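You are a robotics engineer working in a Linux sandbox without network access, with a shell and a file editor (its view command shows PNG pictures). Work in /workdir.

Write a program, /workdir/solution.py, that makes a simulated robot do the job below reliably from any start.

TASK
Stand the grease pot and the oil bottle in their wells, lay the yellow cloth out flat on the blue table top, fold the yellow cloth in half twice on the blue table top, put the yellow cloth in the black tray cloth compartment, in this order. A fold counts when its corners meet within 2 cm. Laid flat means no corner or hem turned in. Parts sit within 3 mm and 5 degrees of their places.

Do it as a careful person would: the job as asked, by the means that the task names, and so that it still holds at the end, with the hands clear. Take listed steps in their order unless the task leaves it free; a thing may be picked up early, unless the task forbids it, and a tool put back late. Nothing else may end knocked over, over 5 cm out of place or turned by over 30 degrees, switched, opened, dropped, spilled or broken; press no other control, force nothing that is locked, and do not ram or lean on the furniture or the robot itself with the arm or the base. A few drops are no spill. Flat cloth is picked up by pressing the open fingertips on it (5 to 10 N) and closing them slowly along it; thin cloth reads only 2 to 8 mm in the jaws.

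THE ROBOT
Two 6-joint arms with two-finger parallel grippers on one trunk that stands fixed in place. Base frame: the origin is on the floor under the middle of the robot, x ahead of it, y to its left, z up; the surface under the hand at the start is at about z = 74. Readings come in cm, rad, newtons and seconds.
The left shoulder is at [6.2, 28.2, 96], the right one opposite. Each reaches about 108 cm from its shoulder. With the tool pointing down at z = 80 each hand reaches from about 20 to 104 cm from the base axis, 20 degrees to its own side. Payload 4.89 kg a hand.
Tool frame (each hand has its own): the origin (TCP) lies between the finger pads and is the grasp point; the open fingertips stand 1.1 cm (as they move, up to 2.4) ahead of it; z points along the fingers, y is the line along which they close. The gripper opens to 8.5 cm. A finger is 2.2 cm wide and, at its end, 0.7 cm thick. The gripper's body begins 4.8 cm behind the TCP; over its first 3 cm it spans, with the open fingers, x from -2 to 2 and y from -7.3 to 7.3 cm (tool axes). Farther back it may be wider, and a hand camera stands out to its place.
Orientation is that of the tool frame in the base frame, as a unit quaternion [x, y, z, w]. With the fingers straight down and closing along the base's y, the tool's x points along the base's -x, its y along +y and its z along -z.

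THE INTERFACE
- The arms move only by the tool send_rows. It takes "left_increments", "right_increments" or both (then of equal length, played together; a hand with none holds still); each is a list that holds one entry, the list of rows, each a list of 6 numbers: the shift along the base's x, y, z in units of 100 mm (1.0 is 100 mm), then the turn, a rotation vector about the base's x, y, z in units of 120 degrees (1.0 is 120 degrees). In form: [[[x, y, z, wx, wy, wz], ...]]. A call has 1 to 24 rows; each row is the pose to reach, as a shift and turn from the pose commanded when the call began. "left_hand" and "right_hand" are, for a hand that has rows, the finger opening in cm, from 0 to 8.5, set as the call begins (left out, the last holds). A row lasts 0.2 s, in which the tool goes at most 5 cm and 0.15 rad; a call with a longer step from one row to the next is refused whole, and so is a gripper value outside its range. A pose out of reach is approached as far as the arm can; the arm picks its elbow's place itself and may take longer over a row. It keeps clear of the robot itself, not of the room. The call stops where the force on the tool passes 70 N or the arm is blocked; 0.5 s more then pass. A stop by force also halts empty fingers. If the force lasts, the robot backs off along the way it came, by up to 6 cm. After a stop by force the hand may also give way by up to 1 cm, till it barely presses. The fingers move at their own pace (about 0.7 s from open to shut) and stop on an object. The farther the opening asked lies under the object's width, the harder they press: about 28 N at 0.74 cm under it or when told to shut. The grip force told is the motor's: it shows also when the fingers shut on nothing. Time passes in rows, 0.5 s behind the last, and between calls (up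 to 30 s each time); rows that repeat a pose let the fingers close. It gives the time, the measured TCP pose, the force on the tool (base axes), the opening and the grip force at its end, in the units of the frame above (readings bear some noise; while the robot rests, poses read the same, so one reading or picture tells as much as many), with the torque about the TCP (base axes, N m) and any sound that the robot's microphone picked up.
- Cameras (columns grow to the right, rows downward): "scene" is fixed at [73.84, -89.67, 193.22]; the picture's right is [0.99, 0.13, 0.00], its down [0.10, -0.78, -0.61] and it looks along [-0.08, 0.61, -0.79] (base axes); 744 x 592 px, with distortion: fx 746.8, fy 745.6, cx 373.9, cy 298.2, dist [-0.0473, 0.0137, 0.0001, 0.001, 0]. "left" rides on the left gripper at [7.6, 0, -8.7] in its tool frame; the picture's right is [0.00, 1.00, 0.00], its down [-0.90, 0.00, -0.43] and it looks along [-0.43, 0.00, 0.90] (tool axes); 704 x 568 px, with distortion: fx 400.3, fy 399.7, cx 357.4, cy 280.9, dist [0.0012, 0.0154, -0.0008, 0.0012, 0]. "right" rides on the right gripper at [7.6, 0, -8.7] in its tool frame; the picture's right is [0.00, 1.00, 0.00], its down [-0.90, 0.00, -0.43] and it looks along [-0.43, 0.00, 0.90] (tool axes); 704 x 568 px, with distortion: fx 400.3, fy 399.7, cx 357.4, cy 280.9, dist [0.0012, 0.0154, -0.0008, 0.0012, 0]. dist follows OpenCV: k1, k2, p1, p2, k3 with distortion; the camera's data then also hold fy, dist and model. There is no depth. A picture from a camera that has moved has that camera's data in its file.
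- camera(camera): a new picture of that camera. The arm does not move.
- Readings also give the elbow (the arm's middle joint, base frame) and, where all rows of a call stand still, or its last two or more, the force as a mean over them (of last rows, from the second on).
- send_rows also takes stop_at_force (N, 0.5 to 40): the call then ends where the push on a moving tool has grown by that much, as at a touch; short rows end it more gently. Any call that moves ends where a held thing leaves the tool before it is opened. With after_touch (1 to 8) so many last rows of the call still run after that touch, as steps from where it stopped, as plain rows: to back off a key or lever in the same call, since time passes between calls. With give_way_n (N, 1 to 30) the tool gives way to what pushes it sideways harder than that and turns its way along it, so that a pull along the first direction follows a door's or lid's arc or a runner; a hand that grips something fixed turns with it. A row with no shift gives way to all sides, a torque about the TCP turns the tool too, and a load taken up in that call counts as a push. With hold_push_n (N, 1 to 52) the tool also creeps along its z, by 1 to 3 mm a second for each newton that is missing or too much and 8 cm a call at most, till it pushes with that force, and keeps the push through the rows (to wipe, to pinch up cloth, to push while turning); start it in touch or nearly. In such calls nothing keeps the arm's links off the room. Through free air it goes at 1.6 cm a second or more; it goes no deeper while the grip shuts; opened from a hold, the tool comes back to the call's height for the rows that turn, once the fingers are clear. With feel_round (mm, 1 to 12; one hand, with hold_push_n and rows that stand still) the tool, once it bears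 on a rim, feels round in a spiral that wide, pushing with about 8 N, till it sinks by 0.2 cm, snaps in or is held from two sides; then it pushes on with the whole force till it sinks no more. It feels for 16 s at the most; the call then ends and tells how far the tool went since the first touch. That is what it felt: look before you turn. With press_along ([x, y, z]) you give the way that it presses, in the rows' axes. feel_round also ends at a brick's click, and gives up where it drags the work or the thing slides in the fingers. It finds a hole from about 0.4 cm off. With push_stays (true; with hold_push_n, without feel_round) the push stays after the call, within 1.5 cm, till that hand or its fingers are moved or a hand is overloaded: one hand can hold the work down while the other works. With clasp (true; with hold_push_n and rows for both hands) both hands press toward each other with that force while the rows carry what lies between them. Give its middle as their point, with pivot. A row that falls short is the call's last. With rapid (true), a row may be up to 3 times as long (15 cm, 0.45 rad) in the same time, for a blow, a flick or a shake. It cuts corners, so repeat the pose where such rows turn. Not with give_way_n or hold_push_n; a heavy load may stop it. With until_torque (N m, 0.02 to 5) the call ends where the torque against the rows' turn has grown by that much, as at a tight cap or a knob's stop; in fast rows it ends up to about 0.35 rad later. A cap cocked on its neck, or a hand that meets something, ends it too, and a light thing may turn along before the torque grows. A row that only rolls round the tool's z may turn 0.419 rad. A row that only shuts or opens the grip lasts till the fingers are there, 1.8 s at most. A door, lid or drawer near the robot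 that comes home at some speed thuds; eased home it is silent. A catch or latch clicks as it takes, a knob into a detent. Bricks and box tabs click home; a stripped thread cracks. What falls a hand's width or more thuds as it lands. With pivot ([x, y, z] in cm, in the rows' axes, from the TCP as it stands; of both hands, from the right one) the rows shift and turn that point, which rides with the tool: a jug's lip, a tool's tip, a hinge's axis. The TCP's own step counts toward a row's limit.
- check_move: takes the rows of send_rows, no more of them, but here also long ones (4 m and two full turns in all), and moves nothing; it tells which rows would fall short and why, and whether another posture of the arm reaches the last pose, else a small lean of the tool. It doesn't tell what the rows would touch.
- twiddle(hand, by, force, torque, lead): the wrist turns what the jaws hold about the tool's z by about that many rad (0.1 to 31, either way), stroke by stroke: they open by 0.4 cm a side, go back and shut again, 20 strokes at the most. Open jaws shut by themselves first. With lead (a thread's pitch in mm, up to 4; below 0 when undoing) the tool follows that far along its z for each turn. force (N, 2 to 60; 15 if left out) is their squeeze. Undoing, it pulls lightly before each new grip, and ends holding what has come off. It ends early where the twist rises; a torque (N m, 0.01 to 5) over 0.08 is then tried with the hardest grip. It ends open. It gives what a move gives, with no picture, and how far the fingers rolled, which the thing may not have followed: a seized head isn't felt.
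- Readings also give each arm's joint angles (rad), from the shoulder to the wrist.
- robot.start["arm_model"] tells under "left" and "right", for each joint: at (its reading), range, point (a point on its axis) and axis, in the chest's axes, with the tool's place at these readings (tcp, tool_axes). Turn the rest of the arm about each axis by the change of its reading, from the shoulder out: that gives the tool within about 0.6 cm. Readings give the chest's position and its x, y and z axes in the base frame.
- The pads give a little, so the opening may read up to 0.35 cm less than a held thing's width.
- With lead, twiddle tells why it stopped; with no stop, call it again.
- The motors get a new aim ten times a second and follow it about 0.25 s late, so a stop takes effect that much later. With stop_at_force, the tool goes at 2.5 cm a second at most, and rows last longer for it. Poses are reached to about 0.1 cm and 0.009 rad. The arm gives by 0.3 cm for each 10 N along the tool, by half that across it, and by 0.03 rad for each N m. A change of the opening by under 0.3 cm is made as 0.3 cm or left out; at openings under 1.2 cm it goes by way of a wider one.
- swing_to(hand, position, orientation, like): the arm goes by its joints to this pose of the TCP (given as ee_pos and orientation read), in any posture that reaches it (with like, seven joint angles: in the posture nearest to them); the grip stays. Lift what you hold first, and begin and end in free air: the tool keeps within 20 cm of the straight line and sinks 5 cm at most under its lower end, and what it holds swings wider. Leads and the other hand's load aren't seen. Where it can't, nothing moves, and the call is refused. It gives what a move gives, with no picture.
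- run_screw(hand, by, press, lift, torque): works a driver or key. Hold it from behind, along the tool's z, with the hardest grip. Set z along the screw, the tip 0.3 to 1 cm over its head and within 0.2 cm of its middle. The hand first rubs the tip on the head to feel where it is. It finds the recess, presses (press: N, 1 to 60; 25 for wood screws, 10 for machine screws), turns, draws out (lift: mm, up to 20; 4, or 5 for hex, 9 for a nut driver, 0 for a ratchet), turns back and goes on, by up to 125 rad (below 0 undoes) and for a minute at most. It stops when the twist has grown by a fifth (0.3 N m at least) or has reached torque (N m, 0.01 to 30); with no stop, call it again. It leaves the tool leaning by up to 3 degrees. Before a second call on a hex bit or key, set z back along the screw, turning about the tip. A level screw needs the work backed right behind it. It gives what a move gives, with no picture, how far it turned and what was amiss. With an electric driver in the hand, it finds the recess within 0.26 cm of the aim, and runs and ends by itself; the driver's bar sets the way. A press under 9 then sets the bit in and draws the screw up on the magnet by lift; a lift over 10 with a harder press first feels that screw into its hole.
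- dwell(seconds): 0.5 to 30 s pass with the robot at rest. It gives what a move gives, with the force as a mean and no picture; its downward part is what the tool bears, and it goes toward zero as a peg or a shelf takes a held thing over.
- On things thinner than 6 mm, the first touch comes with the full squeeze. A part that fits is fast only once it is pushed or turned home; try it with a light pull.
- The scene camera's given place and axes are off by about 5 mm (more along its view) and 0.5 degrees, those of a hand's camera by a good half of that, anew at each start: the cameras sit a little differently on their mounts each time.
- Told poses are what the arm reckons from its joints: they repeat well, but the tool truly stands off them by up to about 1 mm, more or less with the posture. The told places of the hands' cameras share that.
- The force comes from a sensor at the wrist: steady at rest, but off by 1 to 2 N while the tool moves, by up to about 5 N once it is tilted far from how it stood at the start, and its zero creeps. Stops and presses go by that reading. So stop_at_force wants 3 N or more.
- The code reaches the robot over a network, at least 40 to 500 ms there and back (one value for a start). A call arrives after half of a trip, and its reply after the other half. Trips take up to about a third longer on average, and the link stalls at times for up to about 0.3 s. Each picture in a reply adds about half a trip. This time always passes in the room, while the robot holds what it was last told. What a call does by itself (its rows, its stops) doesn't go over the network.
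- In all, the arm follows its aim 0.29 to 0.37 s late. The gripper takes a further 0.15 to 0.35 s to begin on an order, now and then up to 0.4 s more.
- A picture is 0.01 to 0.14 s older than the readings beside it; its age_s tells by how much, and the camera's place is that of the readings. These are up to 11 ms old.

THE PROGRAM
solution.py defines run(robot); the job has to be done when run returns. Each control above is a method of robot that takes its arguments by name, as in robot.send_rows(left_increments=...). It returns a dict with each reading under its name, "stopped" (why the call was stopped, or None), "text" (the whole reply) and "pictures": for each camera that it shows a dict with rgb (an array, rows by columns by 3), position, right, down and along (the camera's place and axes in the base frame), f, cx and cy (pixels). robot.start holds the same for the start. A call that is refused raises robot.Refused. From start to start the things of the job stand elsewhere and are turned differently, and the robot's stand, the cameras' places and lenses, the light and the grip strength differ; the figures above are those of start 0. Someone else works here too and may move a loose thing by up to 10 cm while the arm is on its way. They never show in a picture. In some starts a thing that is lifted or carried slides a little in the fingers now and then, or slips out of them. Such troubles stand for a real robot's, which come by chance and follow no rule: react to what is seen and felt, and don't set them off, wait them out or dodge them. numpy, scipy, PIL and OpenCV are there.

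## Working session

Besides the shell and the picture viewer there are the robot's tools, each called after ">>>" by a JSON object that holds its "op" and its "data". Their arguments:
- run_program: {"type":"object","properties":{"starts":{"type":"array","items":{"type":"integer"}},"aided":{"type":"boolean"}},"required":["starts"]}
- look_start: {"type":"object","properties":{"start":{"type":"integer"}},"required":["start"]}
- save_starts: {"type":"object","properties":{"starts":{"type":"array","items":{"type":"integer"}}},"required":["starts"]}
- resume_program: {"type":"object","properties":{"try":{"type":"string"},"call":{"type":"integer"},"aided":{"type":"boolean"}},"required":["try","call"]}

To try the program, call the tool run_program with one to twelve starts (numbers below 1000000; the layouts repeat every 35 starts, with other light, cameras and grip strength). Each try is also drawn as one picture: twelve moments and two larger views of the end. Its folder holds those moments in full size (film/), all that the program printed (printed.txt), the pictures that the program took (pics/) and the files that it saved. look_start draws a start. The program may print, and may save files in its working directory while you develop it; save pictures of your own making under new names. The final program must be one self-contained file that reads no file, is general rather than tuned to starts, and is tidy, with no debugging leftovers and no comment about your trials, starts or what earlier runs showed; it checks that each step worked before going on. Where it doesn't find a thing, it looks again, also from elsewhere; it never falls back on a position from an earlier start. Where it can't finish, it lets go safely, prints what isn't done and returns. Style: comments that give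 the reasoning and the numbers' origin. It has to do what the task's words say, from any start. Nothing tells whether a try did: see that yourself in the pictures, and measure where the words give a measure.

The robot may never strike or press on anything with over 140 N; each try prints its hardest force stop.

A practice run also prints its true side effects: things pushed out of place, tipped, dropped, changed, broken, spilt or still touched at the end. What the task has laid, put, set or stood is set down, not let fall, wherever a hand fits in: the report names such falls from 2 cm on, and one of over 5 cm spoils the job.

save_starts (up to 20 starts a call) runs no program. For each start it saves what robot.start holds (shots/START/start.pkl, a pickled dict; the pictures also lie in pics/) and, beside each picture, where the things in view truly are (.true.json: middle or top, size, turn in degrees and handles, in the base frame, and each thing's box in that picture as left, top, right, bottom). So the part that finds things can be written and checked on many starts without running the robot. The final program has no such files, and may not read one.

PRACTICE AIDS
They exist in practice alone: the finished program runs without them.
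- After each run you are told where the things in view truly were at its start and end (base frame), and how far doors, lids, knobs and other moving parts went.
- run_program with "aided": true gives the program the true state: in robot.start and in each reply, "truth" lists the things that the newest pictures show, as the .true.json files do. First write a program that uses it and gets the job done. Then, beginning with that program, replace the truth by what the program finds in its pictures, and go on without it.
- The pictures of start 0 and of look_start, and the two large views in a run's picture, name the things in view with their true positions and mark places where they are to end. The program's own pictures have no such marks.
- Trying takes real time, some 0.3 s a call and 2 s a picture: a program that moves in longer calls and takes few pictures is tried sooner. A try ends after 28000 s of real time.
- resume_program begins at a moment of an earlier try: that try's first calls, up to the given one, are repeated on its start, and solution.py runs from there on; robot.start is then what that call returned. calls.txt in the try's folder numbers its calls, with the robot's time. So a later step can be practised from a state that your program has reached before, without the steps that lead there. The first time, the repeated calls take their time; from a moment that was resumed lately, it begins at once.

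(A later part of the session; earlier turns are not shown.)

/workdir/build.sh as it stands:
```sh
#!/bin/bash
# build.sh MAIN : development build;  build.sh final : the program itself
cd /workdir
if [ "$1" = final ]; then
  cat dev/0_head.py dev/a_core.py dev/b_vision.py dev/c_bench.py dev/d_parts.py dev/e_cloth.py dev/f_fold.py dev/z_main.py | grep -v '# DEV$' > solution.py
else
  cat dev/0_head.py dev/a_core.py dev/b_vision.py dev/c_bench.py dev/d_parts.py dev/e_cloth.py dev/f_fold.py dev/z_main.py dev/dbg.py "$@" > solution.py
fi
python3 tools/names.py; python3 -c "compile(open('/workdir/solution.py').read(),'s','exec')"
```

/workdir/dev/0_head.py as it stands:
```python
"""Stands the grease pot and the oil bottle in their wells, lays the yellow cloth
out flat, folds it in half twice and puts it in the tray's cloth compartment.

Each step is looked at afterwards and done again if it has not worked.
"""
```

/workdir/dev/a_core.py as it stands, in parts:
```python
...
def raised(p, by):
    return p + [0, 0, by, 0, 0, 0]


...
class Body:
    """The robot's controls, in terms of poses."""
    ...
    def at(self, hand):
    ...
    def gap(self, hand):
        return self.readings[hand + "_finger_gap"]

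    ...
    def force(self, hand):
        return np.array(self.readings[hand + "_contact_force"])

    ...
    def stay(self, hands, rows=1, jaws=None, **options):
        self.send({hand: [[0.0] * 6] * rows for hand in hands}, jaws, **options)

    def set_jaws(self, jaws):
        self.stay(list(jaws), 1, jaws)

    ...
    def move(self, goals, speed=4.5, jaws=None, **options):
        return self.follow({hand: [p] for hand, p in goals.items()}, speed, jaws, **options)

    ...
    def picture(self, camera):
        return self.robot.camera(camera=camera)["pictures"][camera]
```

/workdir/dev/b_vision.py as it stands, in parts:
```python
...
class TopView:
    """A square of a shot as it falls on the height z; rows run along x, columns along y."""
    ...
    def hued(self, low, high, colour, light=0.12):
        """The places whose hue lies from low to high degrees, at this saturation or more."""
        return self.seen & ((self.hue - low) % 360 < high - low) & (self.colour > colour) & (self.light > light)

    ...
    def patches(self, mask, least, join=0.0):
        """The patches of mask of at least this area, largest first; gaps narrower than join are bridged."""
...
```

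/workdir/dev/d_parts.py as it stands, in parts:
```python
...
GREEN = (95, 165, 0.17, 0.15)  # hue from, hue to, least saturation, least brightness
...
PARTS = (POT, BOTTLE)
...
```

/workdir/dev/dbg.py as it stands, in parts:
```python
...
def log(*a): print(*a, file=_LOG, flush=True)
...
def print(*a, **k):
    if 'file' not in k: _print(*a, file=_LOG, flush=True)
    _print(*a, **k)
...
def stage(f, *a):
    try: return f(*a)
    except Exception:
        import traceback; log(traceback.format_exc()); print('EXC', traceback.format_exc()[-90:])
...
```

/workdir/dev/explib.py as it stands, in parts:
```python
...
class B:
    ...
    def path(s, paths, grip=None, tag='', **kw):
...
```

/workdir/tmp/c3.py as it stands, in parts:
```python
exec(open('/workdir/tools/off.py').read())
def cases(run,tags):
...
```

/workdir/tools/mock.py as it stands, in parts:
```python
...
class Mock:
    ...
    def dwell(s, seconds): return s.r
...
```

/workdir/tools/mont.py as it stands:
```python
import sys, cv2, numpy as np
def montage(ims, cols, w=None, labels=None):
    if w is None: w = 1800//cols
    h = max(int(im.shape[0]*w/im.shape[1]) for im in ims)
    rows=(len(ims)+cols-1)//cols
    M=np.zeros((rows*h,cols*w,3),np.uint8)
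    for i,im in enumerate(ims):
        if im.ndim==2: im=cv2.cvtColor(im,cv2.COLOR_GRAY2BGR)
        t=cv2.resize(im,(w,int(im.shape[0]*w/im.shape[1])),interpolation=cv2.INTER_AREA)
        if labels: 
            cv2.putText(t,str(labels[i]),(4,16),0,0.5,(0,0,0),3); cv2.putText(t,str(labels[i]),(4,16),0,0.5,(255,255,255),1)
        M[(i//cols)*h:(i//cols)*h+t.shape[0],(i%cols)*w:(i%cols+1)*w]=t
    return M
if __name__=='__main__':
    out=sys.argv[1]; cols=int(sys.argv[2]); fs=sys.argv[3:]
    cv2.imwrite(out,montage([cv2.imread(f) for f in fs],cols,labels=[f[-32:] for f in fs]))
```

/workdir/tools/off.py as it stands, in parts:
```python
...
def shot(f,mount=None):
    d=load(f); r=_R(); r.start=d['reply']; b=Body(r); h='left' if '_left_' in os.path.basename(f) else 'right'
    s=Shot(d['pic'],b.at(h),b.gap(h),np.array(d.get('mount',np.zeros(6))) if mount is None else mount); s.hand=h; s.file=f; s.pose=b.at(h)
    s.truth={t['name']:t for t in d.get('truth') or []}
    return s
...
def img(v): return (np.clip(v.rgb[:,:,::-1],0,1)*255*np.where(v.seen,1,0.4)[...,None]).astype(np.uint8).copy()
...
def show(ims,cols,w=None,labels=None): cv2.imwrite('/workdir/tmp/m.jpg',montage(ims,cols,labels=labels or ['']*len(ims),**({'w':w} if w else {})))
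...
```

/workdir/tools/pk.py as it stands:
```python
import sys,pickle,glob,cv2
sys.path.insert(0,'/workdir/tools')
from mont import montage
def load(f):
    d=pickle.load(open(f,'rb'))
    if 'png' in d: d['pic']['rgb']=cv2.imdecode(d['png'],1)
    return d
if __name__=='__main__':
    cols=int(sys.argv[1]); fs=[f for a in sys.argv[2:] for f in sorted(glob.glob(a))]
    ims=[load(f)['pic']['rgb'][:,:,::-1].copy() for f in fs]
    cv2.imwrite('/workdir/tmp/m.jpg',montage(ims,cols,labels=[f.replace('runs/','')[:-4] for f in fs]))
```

```bash
cd /workdir; for s in 811 815; do echo == $s; awk '/^   #/{n=$1} !/^   #/&&!/TEXT/{print n,$0}' runs/065_start$s/log.txt | cut -c1-170 | head -40; done
```

```text
== 811
#23 CALIB 10 [47.04 27.24] 0.001 0.1 [ 24.2 -33.8] [94.8 39.8]
#26 PLAN grease pot left [1.5  1.57 0.3 ] [68.4 34.6]
#33 PART grease pot [68.53 34.59] [68.50507296 34.54760329] [68.5, 34.6, 76.7]
#51 LYING grease pot 0.72 (array([62.98340763, 29.76139146]), array([-0.11215253, -0.993691  ])) {'name': 'grease pot', 'centre': [63.1, 29.7, 76.1], 'size': [4.2, 4.2, 5
#51 LYING grease pot 0.61 (array([62.81674097, 28.26139146]), array([0.0707372 , 0.99749499])) {'name': 'grease pot', 'centre': [63.1, 29.7, 76.1], 'size': [4.2, 4.2, 5.4
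#51 PLAN grease pot right [-0.   -1.57 -0.  ] [62.  25.8]
#67 LYING grease pot 0.75 (array([63.16101313, 29.70502882]), array([-0.16167622, -0.98684386])) {'name': 'grease pot', 'centre': [63.1, 29.7, 76.1], 'size': [4.2, 4.2, 5
#67 LYING grease pot 0.6 (array([62.8276798 , 28.37169549]), array([0.0707372 , 0.99749499])) {'name': 'grease pot', 'centre': [63.1, 29.7, 76.1], 'size': [4.2, 4.2, 5.4]
#67 PLAN grease pot right [-0.   -1.57 -0.  ] [62.  25.7]
#83 LYING grease pot 0.75 (array([63.16373074, 29.70512674]), array([-0.16167622, -0.98684386])) {'name': 'grease pot', 'centre': [63.1, 29.7, 76.1], 'size': [4.2, 4.2, 5
#83 LYING grease pot 0.62 (array([62.8303974, 28.3717934]), array([0.12050277, 0.99271299])) {'name': 'grease pot', 'centre': [63.1, 29.7, 76.1], 'size': [4.2, 4.2, 5.4],
#83 PLAN grease pot right [-0.   -1.57 -0.  ] [62.  25.7]
#99 LYING grease pot 0.73 (array([63.15645519, 29.71955813]), array([-0.16167622, -0.98684386])) {'name': 'grease pot', 'centre': [63.1, 29.7, 76.1], 'size': [4.2, 4.2, 5
#99 LYING grease pot 0.61 (array([62.82312186, 28.3862248 ]), array([0.0707372 , 0.99749499])) {'name': 'grease pot', 'centre': [63.1, 29.7, 76.1], 'size': [4.2, 4.2, 5.4
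#99 PLAN grease pot right [-0.   -1.57 -0.  ] [62.  25.7]
#115 LYING grease pot 0.74 (array([62.99689871, 29.71751893]), array([-0.16167622, -0.98684386])) {'name': 'grease pot', 'centre': [63.1, 29.7, 76.1], 'size': [4.2, 4.2, 
#115 LYING grease pot 0.61 (array([62.83023204, 28.3841856 ]), array([0.0707372 , 0.99749499])) {'name': 'grease pot', 'centre': [63.1, 29.7, 76.1], 'size': [4.2, 4.2, 5.
#115 PLAN grease pot right [-0.   -1.57 -0.  ] [62.  25.7]
#131 LYING grease pot 0.75 (array([63.17234802, 29.68768331]), array([-0.16167622, -0.98684386])) {'name': 'grease pot', 'centre': [63.1, 29.7, 76.1], 'size': [4.2, 4.2, 
#131 LYING grease pot 0.62 (array([62.83901468, 28.35434998]), array([0.0707372 , 0.99749499])) {'name': 'grease pot', 'centre': [63.1, 29.7, 76.1], 'size': [4.2, 4.2, 5.
#131 PLAN grease pot right [-0.   -1.57 -0.  ] [62.  25.7]
#147 LYING grease pot 0.75 (array([63.17562671, 29.70292557]), array([-0.16167622, -0.98684386])) {'name': 'grease pot', 'centre': [63.1, 29.7, 76.1], 'size': [4.2, 4.2, 
#147 LYING grease pot 0.62 (array([62.84229337, 28.36959224]), array([0.12050277, 0.99271299])) {'name': 'grease pot', 'centre': [63.1, 29.7, 76.1], 'size': [4.2, 4.2, 5.
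#147 PLAN grease pot right [-0.    1.57 -0.  ] [62.  25.7]
#163 LYING grease pot 0.75 (array([63.17451914, 29.69498344]), array([-0.16167622, -0.98684386])) {'name': 'grease pot', 'centre': [63.1, 29.7, 76.1], 'size': [4.2, 4.2, 
#163 LYING grease pot 0.61 (array([62.84118581, 28.36165011]), array([0.0707372 , 0.99749499])) {'name': 'grease pot', 'centre': [63.1, 29.7, 76.1], 'size': [4.2, 4.2, 5.
#163 PLAN grease pot right [-0.   -1.57 -0.  ] [62.  25.7]
#179 LYING grease pot 0.74 (array([63.12387175, 29.70118057]), array([-0.16167622, -0.98684386])) {'name': 'grease pot', 'centre': [63.1, 29.7, 76.1], 'size': [4.2, 4.2, 
#179 LYING grease pot 0.61 (array([62.79053841, 28.36784723]), array([0.12050277, 0.99271299])) {'name': 'grease pot', 'centre': [63.1, 29.7, 76.1], 'size': [4.2, 4.2, 5.
#179 PLAN grease pot right [-0.    1.57 -0.  ] [62.  25.7]
#183 Stopped: the grease pot does not go into its well.
#185 Not done: stand the grease pot in its well; stand the oil bottle in its well; lay the cloth out flat; fold the cloth twice; put the cloth in its compartment.
== 815
#23 CALIB 10 [42.06 17.2 ] 0.0 0.12 [ 19.5 -42. ] [88.8 30.2]
#26 PLAN grease pot right [-1.5  -1.57 -0.  ] [66.5 -3.9]
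#33 PART grease pot [66.33 -3.62] [66.07204349 -2.67173703] [66.4, -3.7, 76.7]
#39 PLAN grease pot right [-1.5  -1.57 -0.  ] [66.5 -3.9]
#46 PART grease pot [66.32 -3.61] [66.05284675 -2.66162364] [66.4, -3.7, 76.7]
#52 PLAN grease pot right [-1.5  -1.57 -0.  ] [66.5 -3.9]
#59 PART grease pot [66.33 -3.61] [66.0675395 -2.6533649] [66.4, -3.7, 76.7]
#65 PLAN grease pot right [-1.5  -1.57 -0.  ] [66.5 -3.9]
#72 PART grease pot [66.33 -3.61] [66.07374365 -2.63703431] [66.4, -3.7, 76.7]
#78 PLAN grease pot right [-1.5  -1.57 -0.  ] [66.5 -3.9]
#85 PART grease pot [66.33 -3.63] [66.04945632 -2.67654828] [66.4, -3.7, 76.7]
#91 PLAN grease pot right [-1.5  -1.57 -0.  ] [66.5 -3.9]
#98 PART grease pot [66.34 -3.62] [66.04113776 -2.70841115] [66.4, -3.7, 76.7]
#104 PLAN grease pot right [-1.5  -1.57 -0.  ] [66.5 -3.9]
#111 PART grease pot [66.34 -3.61] [66.06718654 -2.65848118] [66.4, -3.7, 76.7]
#117 PLAN grease pot right [-1.5  -1.57 -0.  ] [66.5 -3.9]
#124 PART grease pot [66.32 -3.62] [66.0959156  -2.63620545] [66.4, -3.7, 76.7]
#130 PLAN grease pot right [-1.5  -1.57 -0.  ] [66.5 -3.9]
#137 PART grease pot [66.33 -3.62] [66.07167824 -2.65737667] [66.4, -3.7, 76.7]
#143 PLAN grease pot right [-1.5  -1.57 -0.  ] [66.6 -3.9]
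#150 PART grease pot [66.33 -3.61] [66.04112238 -2.64249486] [66.4, -3.7, 76.7]
#150 Stopped: the grease pot does not go into its well.
#152 Not done: stand the grease pot in its well; stand the oil bottle in its well; lay the cloth out flat; fold the cloth twice; put the cloth in its compartment.
```

```bash
cd /workdir; cat > tmp/p1.py <<'E'
exec(open('/workdir/tools/off.py').read())
ims=[];lab=[]
def add(f,xy,z,size):
    s=shot(glob.glob(f)[0]); v=TopView(s,xy,size,z,300/size); im=img(v); m=v.hued(*GREEN)
    ims.append(cv2.resize(s.rgb[:,:,::-1],(372,300))); ims.append(im.copy()); im[m]=(0,0,255); ims.append(im); lab.extend([os.path.basename(s.file)[:12]]*3)
    print(s.place, [(round(p.width,2),round(p.length,2),p.middle,p.whole) for p in v.patches(m,1)])
for n in (30,33): 
    for f in glob.glob(f'/workdir/runs/065_start815/p{n:03d}*'): add(f,(66.4,-3.7),79,12)
for n in (49,51):
    for f in glob.glob(f'/workdir/runs/065_start811/p{n:03d}*'): add(f,(63.1,29.7),76.1,16)
show(ims,6,w=300,labels=lab)
E
python3 tmp/p1.py; sed -n '/#33 /,/#48 /p' runs/065_start811/log.txt | cut -c1-250 | head -30; for s in 812 813 821 810; do echo == $s; awk '/^   #/{n=$1} /^PARTS/{exit} !/^   #/&&!/TEXT/{print n,$0}' runs/065_start$s/log.txt | cut -c1-110; done
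```

```text
[65.97  1.28 98.23] [(4.36, 4.38, array([66.34, -3.63]), True)]
[65.38  4.09 92.24] [(4.12, 4.3, array([66.07, -2.67]), True)]
[ 60.67  32.13 103.88] [(2.62, 3.92, array([63.09, 30.34]), True), (1.45, 4.2, array([62.76, 27.56]), True)]
[ 59.86  19.88 103.85] [(2.96, 3.96, array([63.2 , 30.99]), True), (2.43, 4.19, array([62.8 , 27.77]), True)]
   #33 PIC left pick_up-stand_in_well ([[62.7, -4.2, 74.4], [55.3, 0.9, 74.1], [57.4, 8.7, 75.5], [47.2, -11.5, 74.1]], 0.24, 80.6)
PART grease pot [68.53 34.59] [68.50507296 34.54760329] [68.5, 34.6, 76.7]
   #34 [   74] t=51.3 n=8  {'stop_at_force': 5} l [68.6, 34.94, 77.26, 1.5, 0.02, 0.3] F[0.3, 0.0, -0.2] g6.63/0.0 
   #35 [   75] t=53.3 n=1 {'left': 3.7}  l [68.61, 34.95, 77.27, 1.5, 0.02, 0.3] F[0.5, 0.1, -0.3] g4.15/20.7 
   #36 [   77] t=54.7 n=4   l [68.46, 34.96, 82.0, 1.5, 0.02, 0.3] F[0.4, 0.3, -1.2] g4.15/20.0 
   #37 [   78] t=56.2 n=13   l [56.73, 33.06, 82.07, 1.53, 0.02, 0.3] F[0.6, -0.2, -0.7] g3.64/0.0 stopped in row 5 (left hand): the held thing left the tool; the commanded pose is now the measured one
   #38 [   79] t=57.5 n=1 {'left': 5.1000000000000005}  l [56.71, 33.07, 82.1, 1.53, 0.02, 0.3] F[0.2, -0.1, -0.5] g5.13/0.1 
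   #39 [   80] t=58.9 n=4   l [56.66, 32.2, 87.32, 1.53, 0.02, 0.3] F[0.6, -0.1, -0.6] g5.13/0.0 
   #40 [   84] t=62.0 n=12 {'left': 8.5}  l [55.95, 20.94, 114.81, -0.01, -0.0, -0.0] F[0.1, 0.7, 0.1] g8.53/0.1 | r [34.98, -51.96, 112.02, -0.3, -0.01, 0.0] F[0.2, 0.7, -0.3] g8.53/0.1 
   #41 PIC left find_part-stand_in_well ([[62.7, -4.2, 74.4], [55.3, 0.9, 74.1], [57.4, 8.7, 75.5], [47.2, -11.5, 74.1]], 0.24, 80.6)
   #42 [   88] t=63.9 n=4 {'left': 8.5}  l [42.05, 23.04, 114.84, -0.0, 0.0, -0.0] F[0.0, -0.1, 0.2] g8.53/0.1 | r [35.09, -52.01, 111.98, -0.3, 0.0, -0.01] F[0.1, -0.1, -0.6] g8.53/0.0 
   #43 PIC left find_part-stand_in_well ([[62.7, -4.2, 74.4], [55.3, 0.9, 74.1], [57.4, 8.7, 75.5], [47.2, -11.5, 74.1]], 0.24, 80.6)
   #44 [   91] t=66.2 n=7 {'left': 8.5}  l [70.22, 15.26, 114.92, 0.51, -0.01, 0.0] F[0.0, 0.6, -0.1] g8.53/0.0 | r [34.9, -52.0, 112.05, -0.3, 0.0, 0.0] F[0.1, -0.2, -0.3] g8.53/0.1 
   #45 PIC left find_part-stand_in_well ([[62.7, -4.2, 74.4], [55.3, 0.9, 74.1], [57.4, 8.7, 75.5], [47.2, -11.5, 74.1]], 0.24, 80.6)
   #46 [   96] t=69.7 n=12 {'right': 8.5}  r [55.99, -11.07, 114.79, -0.01, -0.0, -0.01] F[0.1, -0.3, -0.4] g8.53/0.1 | l [35.02, 51.99, 111.97, 0.3, 0.0, -0.0] F[-1.1, -0.1, -0.1] g8.53/0.0 
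   #47 PIC right find_part-stand_in_well ([[62.7, -4.2, 74.4], [55.3, 0.9, 74.1], [57.4, 8.7, 75.5], [47.2, -11.5, 74.1]], 0.24, 80.6)
   #48 [  100] t=73.6 n=13 {'left': 8.5}  l [62.38, 24.64, 92.86, -1.3, 0.0, 0.0] F[0.1, 0.1, 0.2] g8.53/0.0 | r [34.95, -51.95, 112.06, -0.3, 0.01, 0.01] F[-0.3, 0.0, 0.2] g8.53/0.0 
== 812
#23 CALIB 10 [67.   17.07] -0.007 0.2 [ 44.8 -43. ] [114.2  30. ]
#25 PLAN grease pot left [ 1.8   1.56 -0.2 ] [88.8  1.9]
#32 PART grease pot [88.89  2.01] [88.91688776  2.06833275] [89.0, 2.1, 76.7]
#38 LOWER [0. 0.] 1.75
#41 LOWER [0.15 0.08] 1.74
#44 LOWER [-0.15 -0.08] 1.98
#47 LOWER [0.   0.17] 1.86
#50 LOWER [-0.   -0.17] 1.87
#53 LOWER [-0.15  0.09] 1.8
#56 LOWER [ 0.15 -0.09] 1.89
#59 LOWER [0.18 0.29] 1.83
#62 LOWER [-0.18 -0.29] 2.0
#65 LOWER [-0.16  0.3 ] 1.81
#68 LOWER [ 0.16 -0.3 ] 2.0
#71 LOWER [-0.34  0.01] 1.9
#74 LOWER [ 0.34 -0.01] 2.02
#77 LOWER [0.01 0.52] 1.98
#80 LOWER [-0.01 -0.52] 1.98
#83 LOWER [-0.45  0.26] 1.97
#86 LOWER [ 0.45 -0.26] 2.0
#89 LOWER [-0.45 -0.26] 2.0
#92 LOWER [0.45 0.26] 1.99
#103 PLAN grease pot left [ 1.8   1.56 -0.2 ] [88.6  1.9]
#110 PART grease pot [88.77  2.02] [88.81952432  2.10891657] [88.9, 2.1, 76.7]
#116 LOWER [0. 0.] 0.01
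#120 INWELL grease pot [-0.1  -0.02] [52.31 19.19] [52.4, 19.2, 77.1]
#124 PLAN oil bottle left [-0.6  -1.59  0.3 ] [99.8 23.5]
#131 PART oil bottle [99.82 23.53] [99.85424105 23.5005807 ] [99.8, 23.8, 78.2]
#137 LOWER [0. 0.] 1.75
#140 LOWER [0.15 0.08] -0.02
#144 INWELL oil bottle [-0.17 -0.15] [52.29 13.27] [52.4, 13.4, 78.6]
== 813
#23 CALIB 10 [52.07 22.08] -0.008 0.13 [ 30.2 -39.2] [101.2  35.5]
#25 PLAN grease pot left [ 1.5   1.56 -0.  ] [81.  28.5]
#32 PART grease pot [80.73 28.49] [80.76818354 28.58959764] [80.8, 28.7, 76.7]
#43 PLAN grease pot left [ 1.5   1.56 -0.  ] [82.5 28. ]
#50 PART grease pot [82.31 28.09] [82.31396335 28.18582506] [82.4, 28.2, 76.7]
#56 LOWER [0. 0.] 1.74
#59 LOWER [0.15 0.08] 1.75
#62 LOWER [-0.15 -0.08] 1.77
#65 LOWER [0.   0.17] 1.94
#68 LOWER [-0.   -0.17] 1.78
#71 LOWER [-0.15  0.09] 1.74
#74 LOWER [ 0.15 -0.09] 1.81
#77 LOWER [0.18 0.29] 2.28
#80 LOWER [-0.18 -0.29] 2.17
#83 LOWER [-0.16  0.3 ] 2.28
#86 LOWER [ 0.16 -0.3 ] 2.24
#89 LOWER [-0.34  0.01] 2.19
#92 LOWER [ 0.34 -0.01] 2.27
#95 LOWER [0.01 0.52] 2.26
#98 LOWER [-0.01 -0.52] 2.3
#101 LOWER [-0.45  0.26] 2.27
#104 LOWER [ 0.45 -0.26] 2.31
#107 LOWER [-0.45 -0.26] 2.27
#110 LOWER [0.45 0.26] 2.28
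#121 PLAN grease pot left [ 1.5   1.56 -0.  ] [82.9 28.1]
#128 PART grease pot [82.69 28.18] [82.75277837 28.3043362 ] [82.8, 28.4, 76.7]
#134 LOWER [0. 0.] 1.8
#137 LOWER [0.15 0.08] 1.84
#140 LOWER [-0.15 -0.08] 1.86
#143 LOWER [0.   0.17] 1.91
#146 LOWER [-0.   -0.17] 1.8
#149 LOWER [-0.15  0.09] 1.93
#152 LOWER [ 0.15 -0.09] 1.77
#155 LOWER [0.18 0.29] 2.0
#158 LOWER [-0.18 -0.29] 1.92
#161 LOWER [-0.16  0.3 ] 2.03
#164 LOWER [ 0.16 -0.3 ] 1.94
#167 LOWER [-0.34  0.01] 2.03
#170 LOWER [ 0.34 -0.01] 2.0
#173 LOWER [0.01 0.52] 2.01
#176 LOWER [-0.01 -0.52] 2.04
#179 LOWER [-0.45  0.26] 2.03
#182 LOWER [ 0.45 -0.26] 2.03
#185 LOWER [-0.45 -0.26] 2.03
#188 LOWER [0.45 0.26] 2.02
#199 PLAN grease pot left [ 1.5   1.56 -0.  ] [82.8 28.1]
#206 PART grease pot [82.66 28.16] [82.64951986 28.24353999] [82.7, 28.3, 76.7]
#212 LOWER [0. 0.] 1.66
#215 LOWER [0.15 0.08] 1.79
#218 LOWER [-0.15 -0.08] 1.73
#221 LOWER [0.   0.17] 1.81
#224 LOWER [-0.   -0.17] 1.69
#227 LOWER [-0.15  0.09] 1.81
#230 LOWER [ 0.15 -0.09] -0.03
#234 INWELL grease pot [ 0.08 -0.03] [37.48 24.05] [37.6, 24.1, 77.1]
#238 PLAN oil bottle left [ 1.5   1.56 -0.  ] [78.2 15.9]
#245 PART oil bottle [78.08 16.01] [78.09292145 16.00856543] [78.1, 16.1, 78.2]
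#251 LOWER [0. 0.] 0.07
#255 INWELL oil bottle [-0.05  0.02] [37.35 18.32] [37.4, 18.3, 78.6]
== 821
#23 CALIB 10 [67.01 17.11] -0.004 0.2 [ 44.5 -43.5] [114.   30.2]
#25 PLAN grease pot left [ 1.5   1.57 -0.  ] [88.3 22.8]
#32 PART grease pot [88.22 22.87] [88.2045464  22.87616409] [88.2, 22.8, 76.7]
#38 LOWER [0. 0.] -0.02
#42 INWELL grease pot [-0.01 -0.12] [52.59 19.11] [52.6, 19.0, 77.1]
#46 PLAN oil bottle left [-0.6  -1.58  0.3 ] [97.1 11.4]
#53 PART oil bottle [96.87 11.41] [96.92013598 11.39512618] [97.0, 11.4, 78.2]
#59 LOWER [0. 0.] 1.94
#62 LOWER [0.15 0.08] 1.77
#65 LOWER [-0.15 -0.08] 2.05
#68 LOWER [0.   0.17] 1.79
#71 LOWER [-0.   -0.17] 2.04
#74 LOWER [-0.15  0.09] 1.88
#77 LOWER [ 0.15 -0.09] 1.94
#80 LOWER [0.18 0.29] 1.8
#83 LOWER [-0.18 -0.29] 2.07
#86 LOWER [-0.16  0.3 ] 1.97
#89 LOWER [ 0.16 -0.3 ] 2.06
#92 LOWER [-0.34  0.01] 2.06
#95 LOWER [ 0.34 -0.01] 1.94
#98 LOWER [0.01 0.52] 2.05
#101 LOWER [-0.01 -0.52] 2.07
#104 LOWER [-0.45  0.26] 2.05
#107 LOWER [ 0.45 -0.26] 2.05
#110 LOWER [-0.45 -0.26] 2.06
#113 LOWER [0.45 0.26] 1.93
#126 PLAN oil bottle left [-0.6  -1.58  0.3 ] [97.1 11.4]
#133 PART oil bottle [96.87 11.41] [96.8646623  11.41411789] [97.0, 11.4, 78.2]
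#139 LOWER [0. 0.] 1.73
#142 LOWER [0.15 0.08] 0.01
#146 INWELL oil bottle [-0.1  -0.17] [52.49 13.23] [52.6, 13.2, 78.6]
== 810
#23 CALIB 10 [62.13 12.23] 0.004 0.14 [ 39.2 -47.8] [109.8  25.5]
#25 PLAN grease pot left [-0.9  -1.57  0.2 ] [95.1 15.5]
#32 PART grease pot [95.11 15.51] [95.15694754 15.52520255] [95.0, 15.4, 76.7]
#39 LOWER [0. 0.] 1.81
#42 LOWER [0.15 0.08] 1.93
#45 LOWER [-0.15 -0.08] 1.69
#48 LOWER [0.   0.17] 1.85
#51 LOWER [-0.   -0.17] 1.97
#54 LOWER [-0.15  0.09] -0.02
#58 INWELL grease pot [ 0.05 -0.02] [47.87 14.03] [47.8, 14.0, 77.1]
#62 PLAN oil bottle left [-1.5  -1.56 -0.  ] [85.6 17.3]
#69 PART oil bottle [85.67 17.3 ] [85.69151366 17.32665715] [85.5, 17.2, 78.2]
#75 LOWER [0. 0.] 1.94
#78 LOWER [0.15 0.08] 2.04
#81 LOWER [-0.15 -0.08] 1.77
#84 LOWER [0.   0.17] 1.9
#87 LOWER [-0.   -0.17] 2.45
#90 LOWER [-0.15  0.09] 0.47
#94 INWELL oil bottle [-0.07 -0.06] [47.93  8.19] [47.7, 8.2, 78.6]
```

View /workdir/tmp/m.jpg

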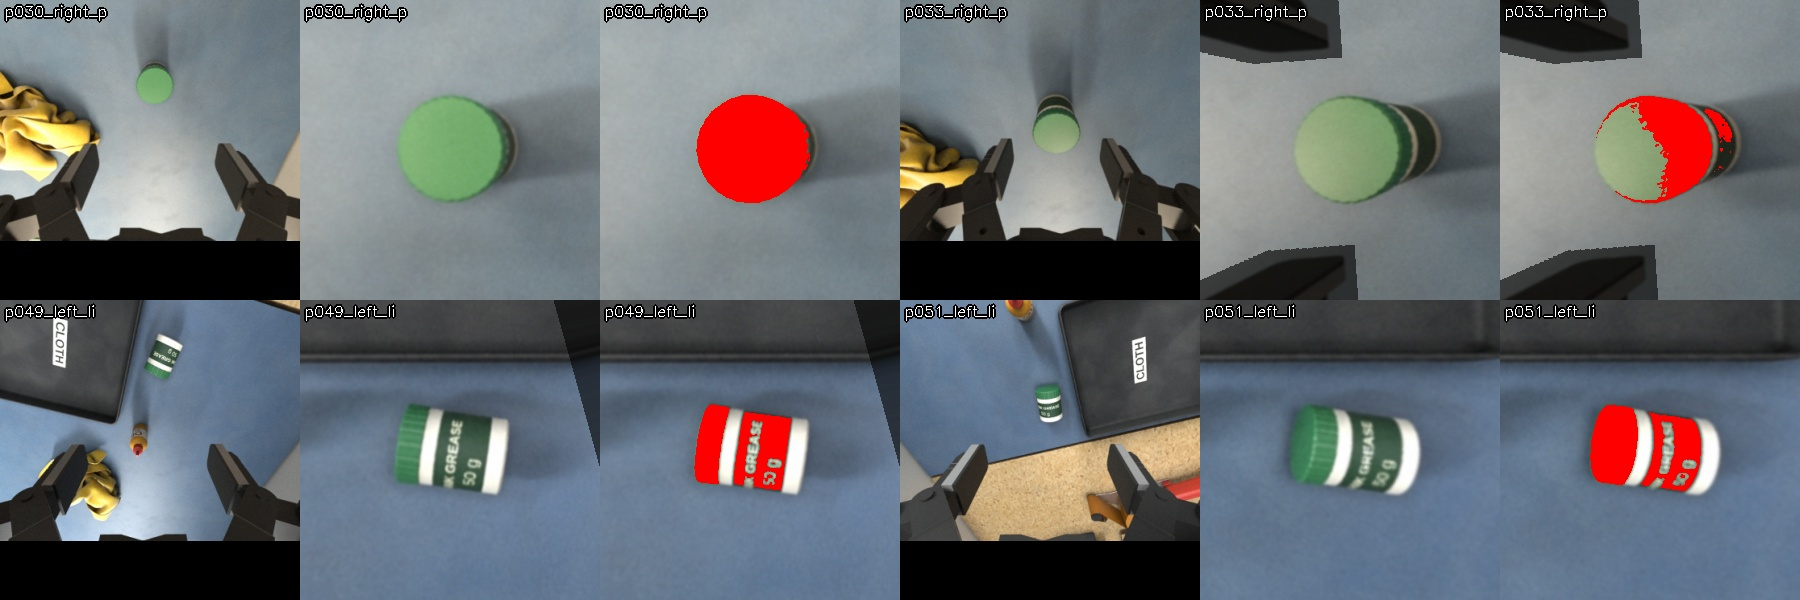

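```bash
cd /workdir; for s in 812 821 813; do echo == $s; grep -B1 '^LOWER' runs/065_start$s/log.txt | grep -v '^--' | paste - - | sed -E 's/.*(#[0-9]+).* [lr] (\[[^]]*\]) (F[^]]*\]).*LOWER/\1 \2 \3/' | awk 'NR<=8||NR>=20' | head -14; done; python3 - <<'E'
import glob,re,collections
for r in range(50,66):
    out=[]
    for d in sorted(glob.glob(f'/workdir/runs/{r:03d}_*')):
        try: L=open(d+'/log.txt').read()
        except: continue
        if 'CALIB' not in L: continue
        seq=re.findall(r'^(LOWER|INWELL|PARTS DONE)',L,re.M); 
        if 'PARTS DONE' in seq: seq=seq[:seq.index('PARTS DONE')]
        out.append('/'.join(str(len(x)) for x in ''.join('x' if s=='LOWER' else ' ' for s in seq).split()))
    if out: print(r,' '.join(out))
E
```

```text
== 812
#38 [52.68, 18.69, 79.37, 1.57, -0.0, -0.2] F[0.2, 0.5, -0.7] [0. 0.] 1.75
#41 [52.75, 18.72, 79.36, 1.56, -0.0, -0.2] F[0.0, -0.1, -1.3] [0.15 0.08] 1.74
#44 [52.42, 18.54, 79.6, 1.57, -0.0, -0.2] F[1.0, 0.9, -0.1] [-0.15 -0.08] 1.98
#47 [52.58, 18.86, 79.48, 1.57, 0.0, -0.2] F[-0.7, 1.1, -0.8] [0.   0.17] 1.86
#50 [52.64, 18.57, 79.49, 1.56, 0.0, -0.2] F[0.2, 0.8, -0.3] [-0.   -0.17] 1.87
#53 [52.49, 18.73, 79.42, 1.57, 0.0, -0.2] F[-0.3, 0.5, -1.5] [-0.15  0.09] 1.8
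#56 [52.72, 18.6, 79.51, 1.56, 0.0, -0.2] F[-0.1, 0.3, 0.1] [ 0.15 -0.09] 1.89
#59 [52.7, 18.9, 79.45, 1.57, -0.0, -0.2] F[-0.8, 0.0, -0.7] [0.18 0.29] 1.83
#116 [52.42, 18.94, 77.63, 1.56, -0.0, -0.2] F[0.3, 0.3, 0.6] [0. 0.] 0.01
#137 [52.39, 12.93, 79.47, -1.59, -0.0, -0.3] F[0.2, 0.5, -0.7] [0. 0.] 1.75
#140 [52.41, 12.96, 77.71, -1.58, -0.01, -0.3] F[0.1, 0.6, 0.1] [0.15 0.08] -0.02
== 821
#38 [52.66, 19.02, 77.38, 1.57, -0.0, -0.0] F[0.5, 0.1, 0.8] [0. 0.] -0.02
#59 [52.62, 12.87, 79.66, -1.58, -0.0, -0.3] F[1.3, 0.3, -0.1] [0. 0.] 1.94
#62 [52.69, 12.92, 79.5, -1.58, -0.0, -0.3] F[1.3, 0.4, -0.3] [0.15 0.08] 1.77
#65 [52.43, 12.78, 79.77, -1.58, -0.0, -0.3] F[0.8, -0.3, 1.2] [-0.15 -0.08] 2.05
#68 [52.62, 13.02, 79.52, -1.58, -0.0, -0.3] F[0.8, 0.4, -0.4] [0.   0.17] 1.79
#71 [52.59, 12.67, 79.76, -1.57, -0.0, -0.3] F[0.8, -0.3, 0.9] [-0.   -0.17] 2.04
#74 [52.55, 12.96, 79.6, -1.58, 0.0, -0.3] F[2.8, 1.1, 1.0] [-0.15  0.09] 1.88
#77 [52.73, 12.75, 79.66, -1.58, 0.0, -0.29] F[1.1, 1.3, 0.7] [ 0.15 -0.09] 1.94
#113 [52.9, 13.05, 79.65, -1.57, -0.0, -0.31] F[0.1, -0.5, 1.1] [0.45 0.26] 1.93
#139 [52.62, 12.96, 79.46, -1.57, 0.0, -0.3] F[2.2, 0.6, -0.4] [0. 0.] 1.73
#142 [52.66, 12.97, 77.74, -1.58, -0.01, -0.3] F[1.7, 0.1, 2.5] [0.15 0.08] 0.01
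== 813
#56 [37.67, 24.0, 79.14, 1.57, 0.0, -0.0] F[0.3, -0.4, 0.0] [0. 0.] 1.74
#59 [37.73, 24.0, 79.15, 1.56, 0.0, -0.0] F[-0.2, -0.6, -0.1] [0.15 0.08] 1.75
#62 [37.51, 23.91, 79.17, 1.57, 0.0, -0.0] F[0.0, 0.6, -0.5] [-0.15 -0.08] 1.77
#65 [37.63, 24.13, 79.34, 1.56, -0.01, 0.0] F[0.8, 0.8, -0.5] [0.   0.17] 1.94
#68 [37.66, 23.8, 79.18, 1.57, 0.0, -0.0] F[-0.2, 0.7, -0.5] [-0.   -0.17] 1.78
#71 [37.49, 23.98, 79.14, 1.57, 0.0, -0.0] F[0.5, -0.2, 0.0] [-0.15  0.09] 1.74
#74 [37.81, 23.91, 79.21, 1.57, 0.0, -0.0] F[-0.1, 1.4, -0.3] [ 0.15 -0.09] 1.81
#77 [37.85, 24.23, 79.68, 1.57, 0.01, -0.0] F[-0.7, 0.2, 1.3] [0.18 0.29] 2.28
#134 [37.54, 23.96, 79.2, 1.57, -0.0, -0.01] F[0.1, 0.0, -0.7] [0. 0.] 1.8
#137 [37.58, 24.04, 79.24, 1.57, 0.0, 0.0] F[0.3, -0.8, -0.2] [0.15 0.08] 1.84
#140 [37.4, 23.93, 79.26, 1.57, 0.0, 0.0] F[1.0, 0.4, 1.1] [-0.15 -0.08] 1.86
#143 [37.47, 24.13, 79.31, 1.57, 0.0, 0.0] F[1.5, -1.1, 0.5] [0.   0.17] 1.91
#146 [37.55, 23.86, 79.2, 1.56, 0.0, -0.0] F[0.4, 0.1, -1.1] [-0.   -0.17] 1.8
#149 [37.35, 24.06, 79.33, 1.57, -0.0, 0.0] F[0.4, 0.0, 0.2] [-0.15  0.09] 1.93
52 6/6 1/13/1 3/1 1/1 13/13 3/1 1 3/1 5/1 1/13/1 
55 1/3 1/1 1/1 1/4 1/1 4/4 7/1 1/1 1/1 1/1 3/21 5/4
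63 1/4 20/1 1/1 6/3 7/4 2/1 1/6 20/1 2/1 1/1 1/1 1/1
64 1/1 1/1 1/6 5/1 5/3 5/1 1/5 20/1 1/1 1/1 1/1 5/1
65 6/6  20/2 45/1 5/1  6/1 5/1 3/1 1/1 1/1 1/21
```

```bash
cd /workdir; cat > dev/r16.py <<'E'
def run(robot):
    body = Body(robot); hand = 'left'
    def go():
        body.readings = robot.dwell(seconds=0.5); p = body.at(hand)
        body.stay([hand], 2, hold_push_n=8, feel_round=5, press_along=[0, 0, -1])
        print('moved', (body.at(hand) - p).round(2), body.force(hand), body.readings['stopped'], body.gap(hand))
        print([l for l in body.readings['text'].split('\n') if not l.startswith(('time_s', 'left_', 'right_', 'chest', 'truth'))])
        body.set_jaws({hand: body.gap(hand) + 1}); body.move({hand: raised(body.at(hand), 15)}); body.picture(hand)
    stage(go)
E
./build.sh dev/r16.py; grep -n "" runs/065_start812/calls.txt | sed -n 36,45p | cut -c1-100
```

```text
undefined []
unused ['START', '_picture', 'restore']
36:36 61.6 s send_rows
37:37 62.5 s send_rows
38:38 65.5 s send_rows
39:39 66.9 s send_rows
40:40 67.8 s send_rows
41:41 70.5 s send_rows
42:42 71.8 s send_rows
43:43 72.8 s send_rows
44:44 75.2 s send_rows
45:45 76.7 s send_rows
```

>>> {"op": "resume_program", "data": {"try": "065_start812", "call": 44, "aided": true}}

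```text
start 812: the program ran to its end; ended at 84 s after 5 calls; force stops 0; side effects: none; picture: runs/066_start812/film.png
truly, at the start (base frame, cm): grease pot middle [89.0, 2.1, 76.7], turned 73.0 degrees; oil bottle middle [99.8, 23.8, 78.2], turned 102.0 degrees; yellow cloth middle [76.1, -11.9, 76.3], its own corners [[83.4, -16.6, 74.7], [75.8, -11.0, 74.1], [79.2, -4.3, 76.3], [69.4, -22.9, 74.1]], 25% lying open; blue table top top [79.8, -6.3, 74.0], turned 90.0 degrees; black tray cloth compartment top [67.0, 17.2, 74.4], turned 90.0 degrees; black tray middle [63.8, 17.2, 75.5], turned -90.0 degrees; red tape gun middle [65.2, 49.4, 76.9], turned 10.0 degrees; copper choke middle [74.5, -53.5, 75.8], turned -90.0 degrees; copper choke middle [81.5, -53.5, 75.8], turned -90.0 degrees; brush clip middle [74.5, -59.7, 75.5], turned -90.0 degrees; thumb nut middle [89.0, -53.5, 76.3], turned -90.0 degrees
truly, at the end (base frame, cm): grease pot middle [52.5, 19.0, 77.1], turned 59.0 degrees; oil bottle middle [99.8, 23.8, 78.2], turned 102.0 degrees; yellow cloth middle [76.1, -11.9, 76.3], its own corners [[83.4, -16.6, 74.7], [75.8, -11.0, 74.1], [79.2, -4.3, 76.3], [69.4, -22.9, 74.1]], 25% lying open; black tray cloth compartment top [66.9, 17.2, 74.4], turned 90.0 degrees; black tray middle [63.7, 17.2, 75.5], turned -90.0 degrees; red tape gun middle [65.2, 49.4, 76.9], turned 10.0 degrees
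moved [ 0.21  0.13 -2.02 -0.01 -0.01 -0.  ] [-0.9  1.   1.4] stopped in row 2 (left hand): it sank and bears again, or is held from two sides; the commanded pose is now the measured one 4.12
["left joints allow a turn about the tool's z of: [4.712, -1.396]", 'the left tool went since the first touch: [0.07, 0.1, -1.83]', 'stopped in row 2 (left hand): it sank and bears again, or is held from two sides; the commanded pose is now the measured one']
```

>>> {"op": "resume_program", "data": {"try": "065_start821", "call": 65, "aided": true}}

```text
start 821: the program ran to its end; ended at 132 s after 5 calls; force stops 0; side effects: none; picture: runs/067_start821/film.png
truly, at the start (base frame, cm): grease pot middle [88.2, 22.8, 76.7], turned -77.0 degrees; oil bottle middle [97.0, 11.4, 78.2], turned -163.0 degrees; yellow cloth middle [72.2, -10.3, 76.4], its own corners [[79.6, -14.5, 74.8], [72.0, -9.8, 74.1], [73.3, -4.5, 74.7], [67.8, -22.1, 74.1]], 25% lying open; blue table top top [79.8, -6.3, 74.0], turned 90.0 degrees; black tray cloth compartment top [67.0, 17.2, 74.4], turned 90.0 degrees; black tray middle [63.8, 17.2, 75.5], turned -90.0 degrees; red tape gun middle [65.2, 49.4, 76.9], turned 10.0 degrees
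truly, at the end (base frame, cm): grease pot middle [52.6, 19.0, 77.1], turned -73.0 degrees; oil bottle middle [52.7, 13.2, 78.6], turned 142.0 degrees; yellow cloth middle [72.2, -10.3, 76.4], its own corners [[79.6, -14.5, 74.8], [72.0, -9.8, 74.1], [73.3, -4.5, 74.7], [67.8, -22.1, 74.1]], 25% lying open; blue table top top [79.8, -6.3, 74.0], turned 90.0 degrees; black tray cloth compartment top [67.0, 17.2, 74.4], turned 90.0 degrees; black tray middle [63.8, 17.2, 75.5], turned -90.0 degrees; red tape gun middle [65.2, 49.4, 76.9], turned 10.0 degrees
moved [ 0.27  0.2  -1.99 -0.    0.01 -0.  ] [0.8 0.3 1.9] stopped in row 2 (left hand): it sank and bears again, or is held from two sides; the commanded pose is now the measured one 2.96
["left joints allow a turn about the tool's z of: [1.571, -4.363]", 'the left tool went since the first touch: [0.24, 0.19, -1.98]', 'stopped in row 2 (left hand): it sank and bears again, or is held from two sides; the commanded pose is now the measured one']
```

```bash
cd /workdir && ls dev tools && cat build.sh && wc -l dev/*.py | tail -40
```

```text
dev:
0_head.py
a_core.py
b_vision.py
bak052
bak055
bak064
c_bench.py
d_parts.py
dbg.py
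e1.py
e10.py
e11.py
e12.py
e13.py
e14.py
e15.py
e16.py
e17.py
e18.py
e19.py
e2.py
e20.py
e3.py
e4.py
e5.py
e6.py
e7.py
e8.py
e9.py
e_cloth.py
explib.py
f_fold.py
old_e_cloth_029.txt
old_e_cloth_040.txt
old_f_fold_029.txt
old_f_fold_046.txt
r1.py
r10.py
r11.py
r12.py
r13.py
r14.py
r15.py
r16.py
r2.py
r3.py
r4.py
r5.py
r6.py
r7.py
r8.py
r9.py
t_all.py
t_flat.py
t_one.py
t_parts.py
x2.py
x_common.py
x_more.py
x_new.py
x_vis.py
z_main.py

tools:
dig.sh
dry.py
ed.py
grid.py
mock.py
mont.py
names.py
off.py
pick.py
pk.py
rows.py
seq.py
st.py
sum.sh
#!/bin/bash
# build.sh MAIN : development build;  build.sh final : the program itself
cd /workdir
if [ "$1" = final ]; then
  cat dev/0_head.py dev/a_core.py dev/b_vision.py dev/c_bench.py dev/d_parts.py dev/e_cloth.py dev/f_fold.py dev/z_main.py | grep -v '# DEV$' > solution.py
else
  cat dev/0_head.py dev/a_core.py dev/b_vision.py dev/c_bench.py dev/d_parts.py dev/e_cloth.py dev/f_fold.py dev/z_main.py dev/dbg.py "$@" > solution.py
fi
python3 tools/names.py; python3 -c "compile(open('/workdir/solution.py').read(),'s','exec')"
    65 dev/e19.py
    29 dev/e2.py
    10 dev/e20.py
    15 dev/e3.py
    25 dev/e4.py
    15 dev/e5.py
    49 dev/e6.py
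    98 dev/e7.py
    42 dev/e8.py
    59 dev/e9.py
   596 dev/e_cloth.py
    74 dev/explib.py
   311 dev/f_fold.py
     5 dev/r1.py
    20 dev/r10.py
     6 dev/r11.py
     5 dev/r12.py
     9 dev/r13.py
    14 dev/r14.py
    33 dev/r15.py
     9 dev/r16.py
    35 dev/r2.py
    21 dev/r3.py
    24 dev/r4.py
    14 dev/r5.py
    24 dev/r6.py
    18 dev/r7.py
    21 dev/r8.py
    23 dev/r9.py
     3 dev/t_all.py
    10 dev/t_flat.py
    13 dev/t_one.py
     8 dev/t_parts.py
    46 dev/x2.py
   212 dev/x_common.py
    62 dev/x_more.py
    63 dev/x_new.py
    19 dev/x_vis.py
    62 dev/z_main.py
  3484 total
```

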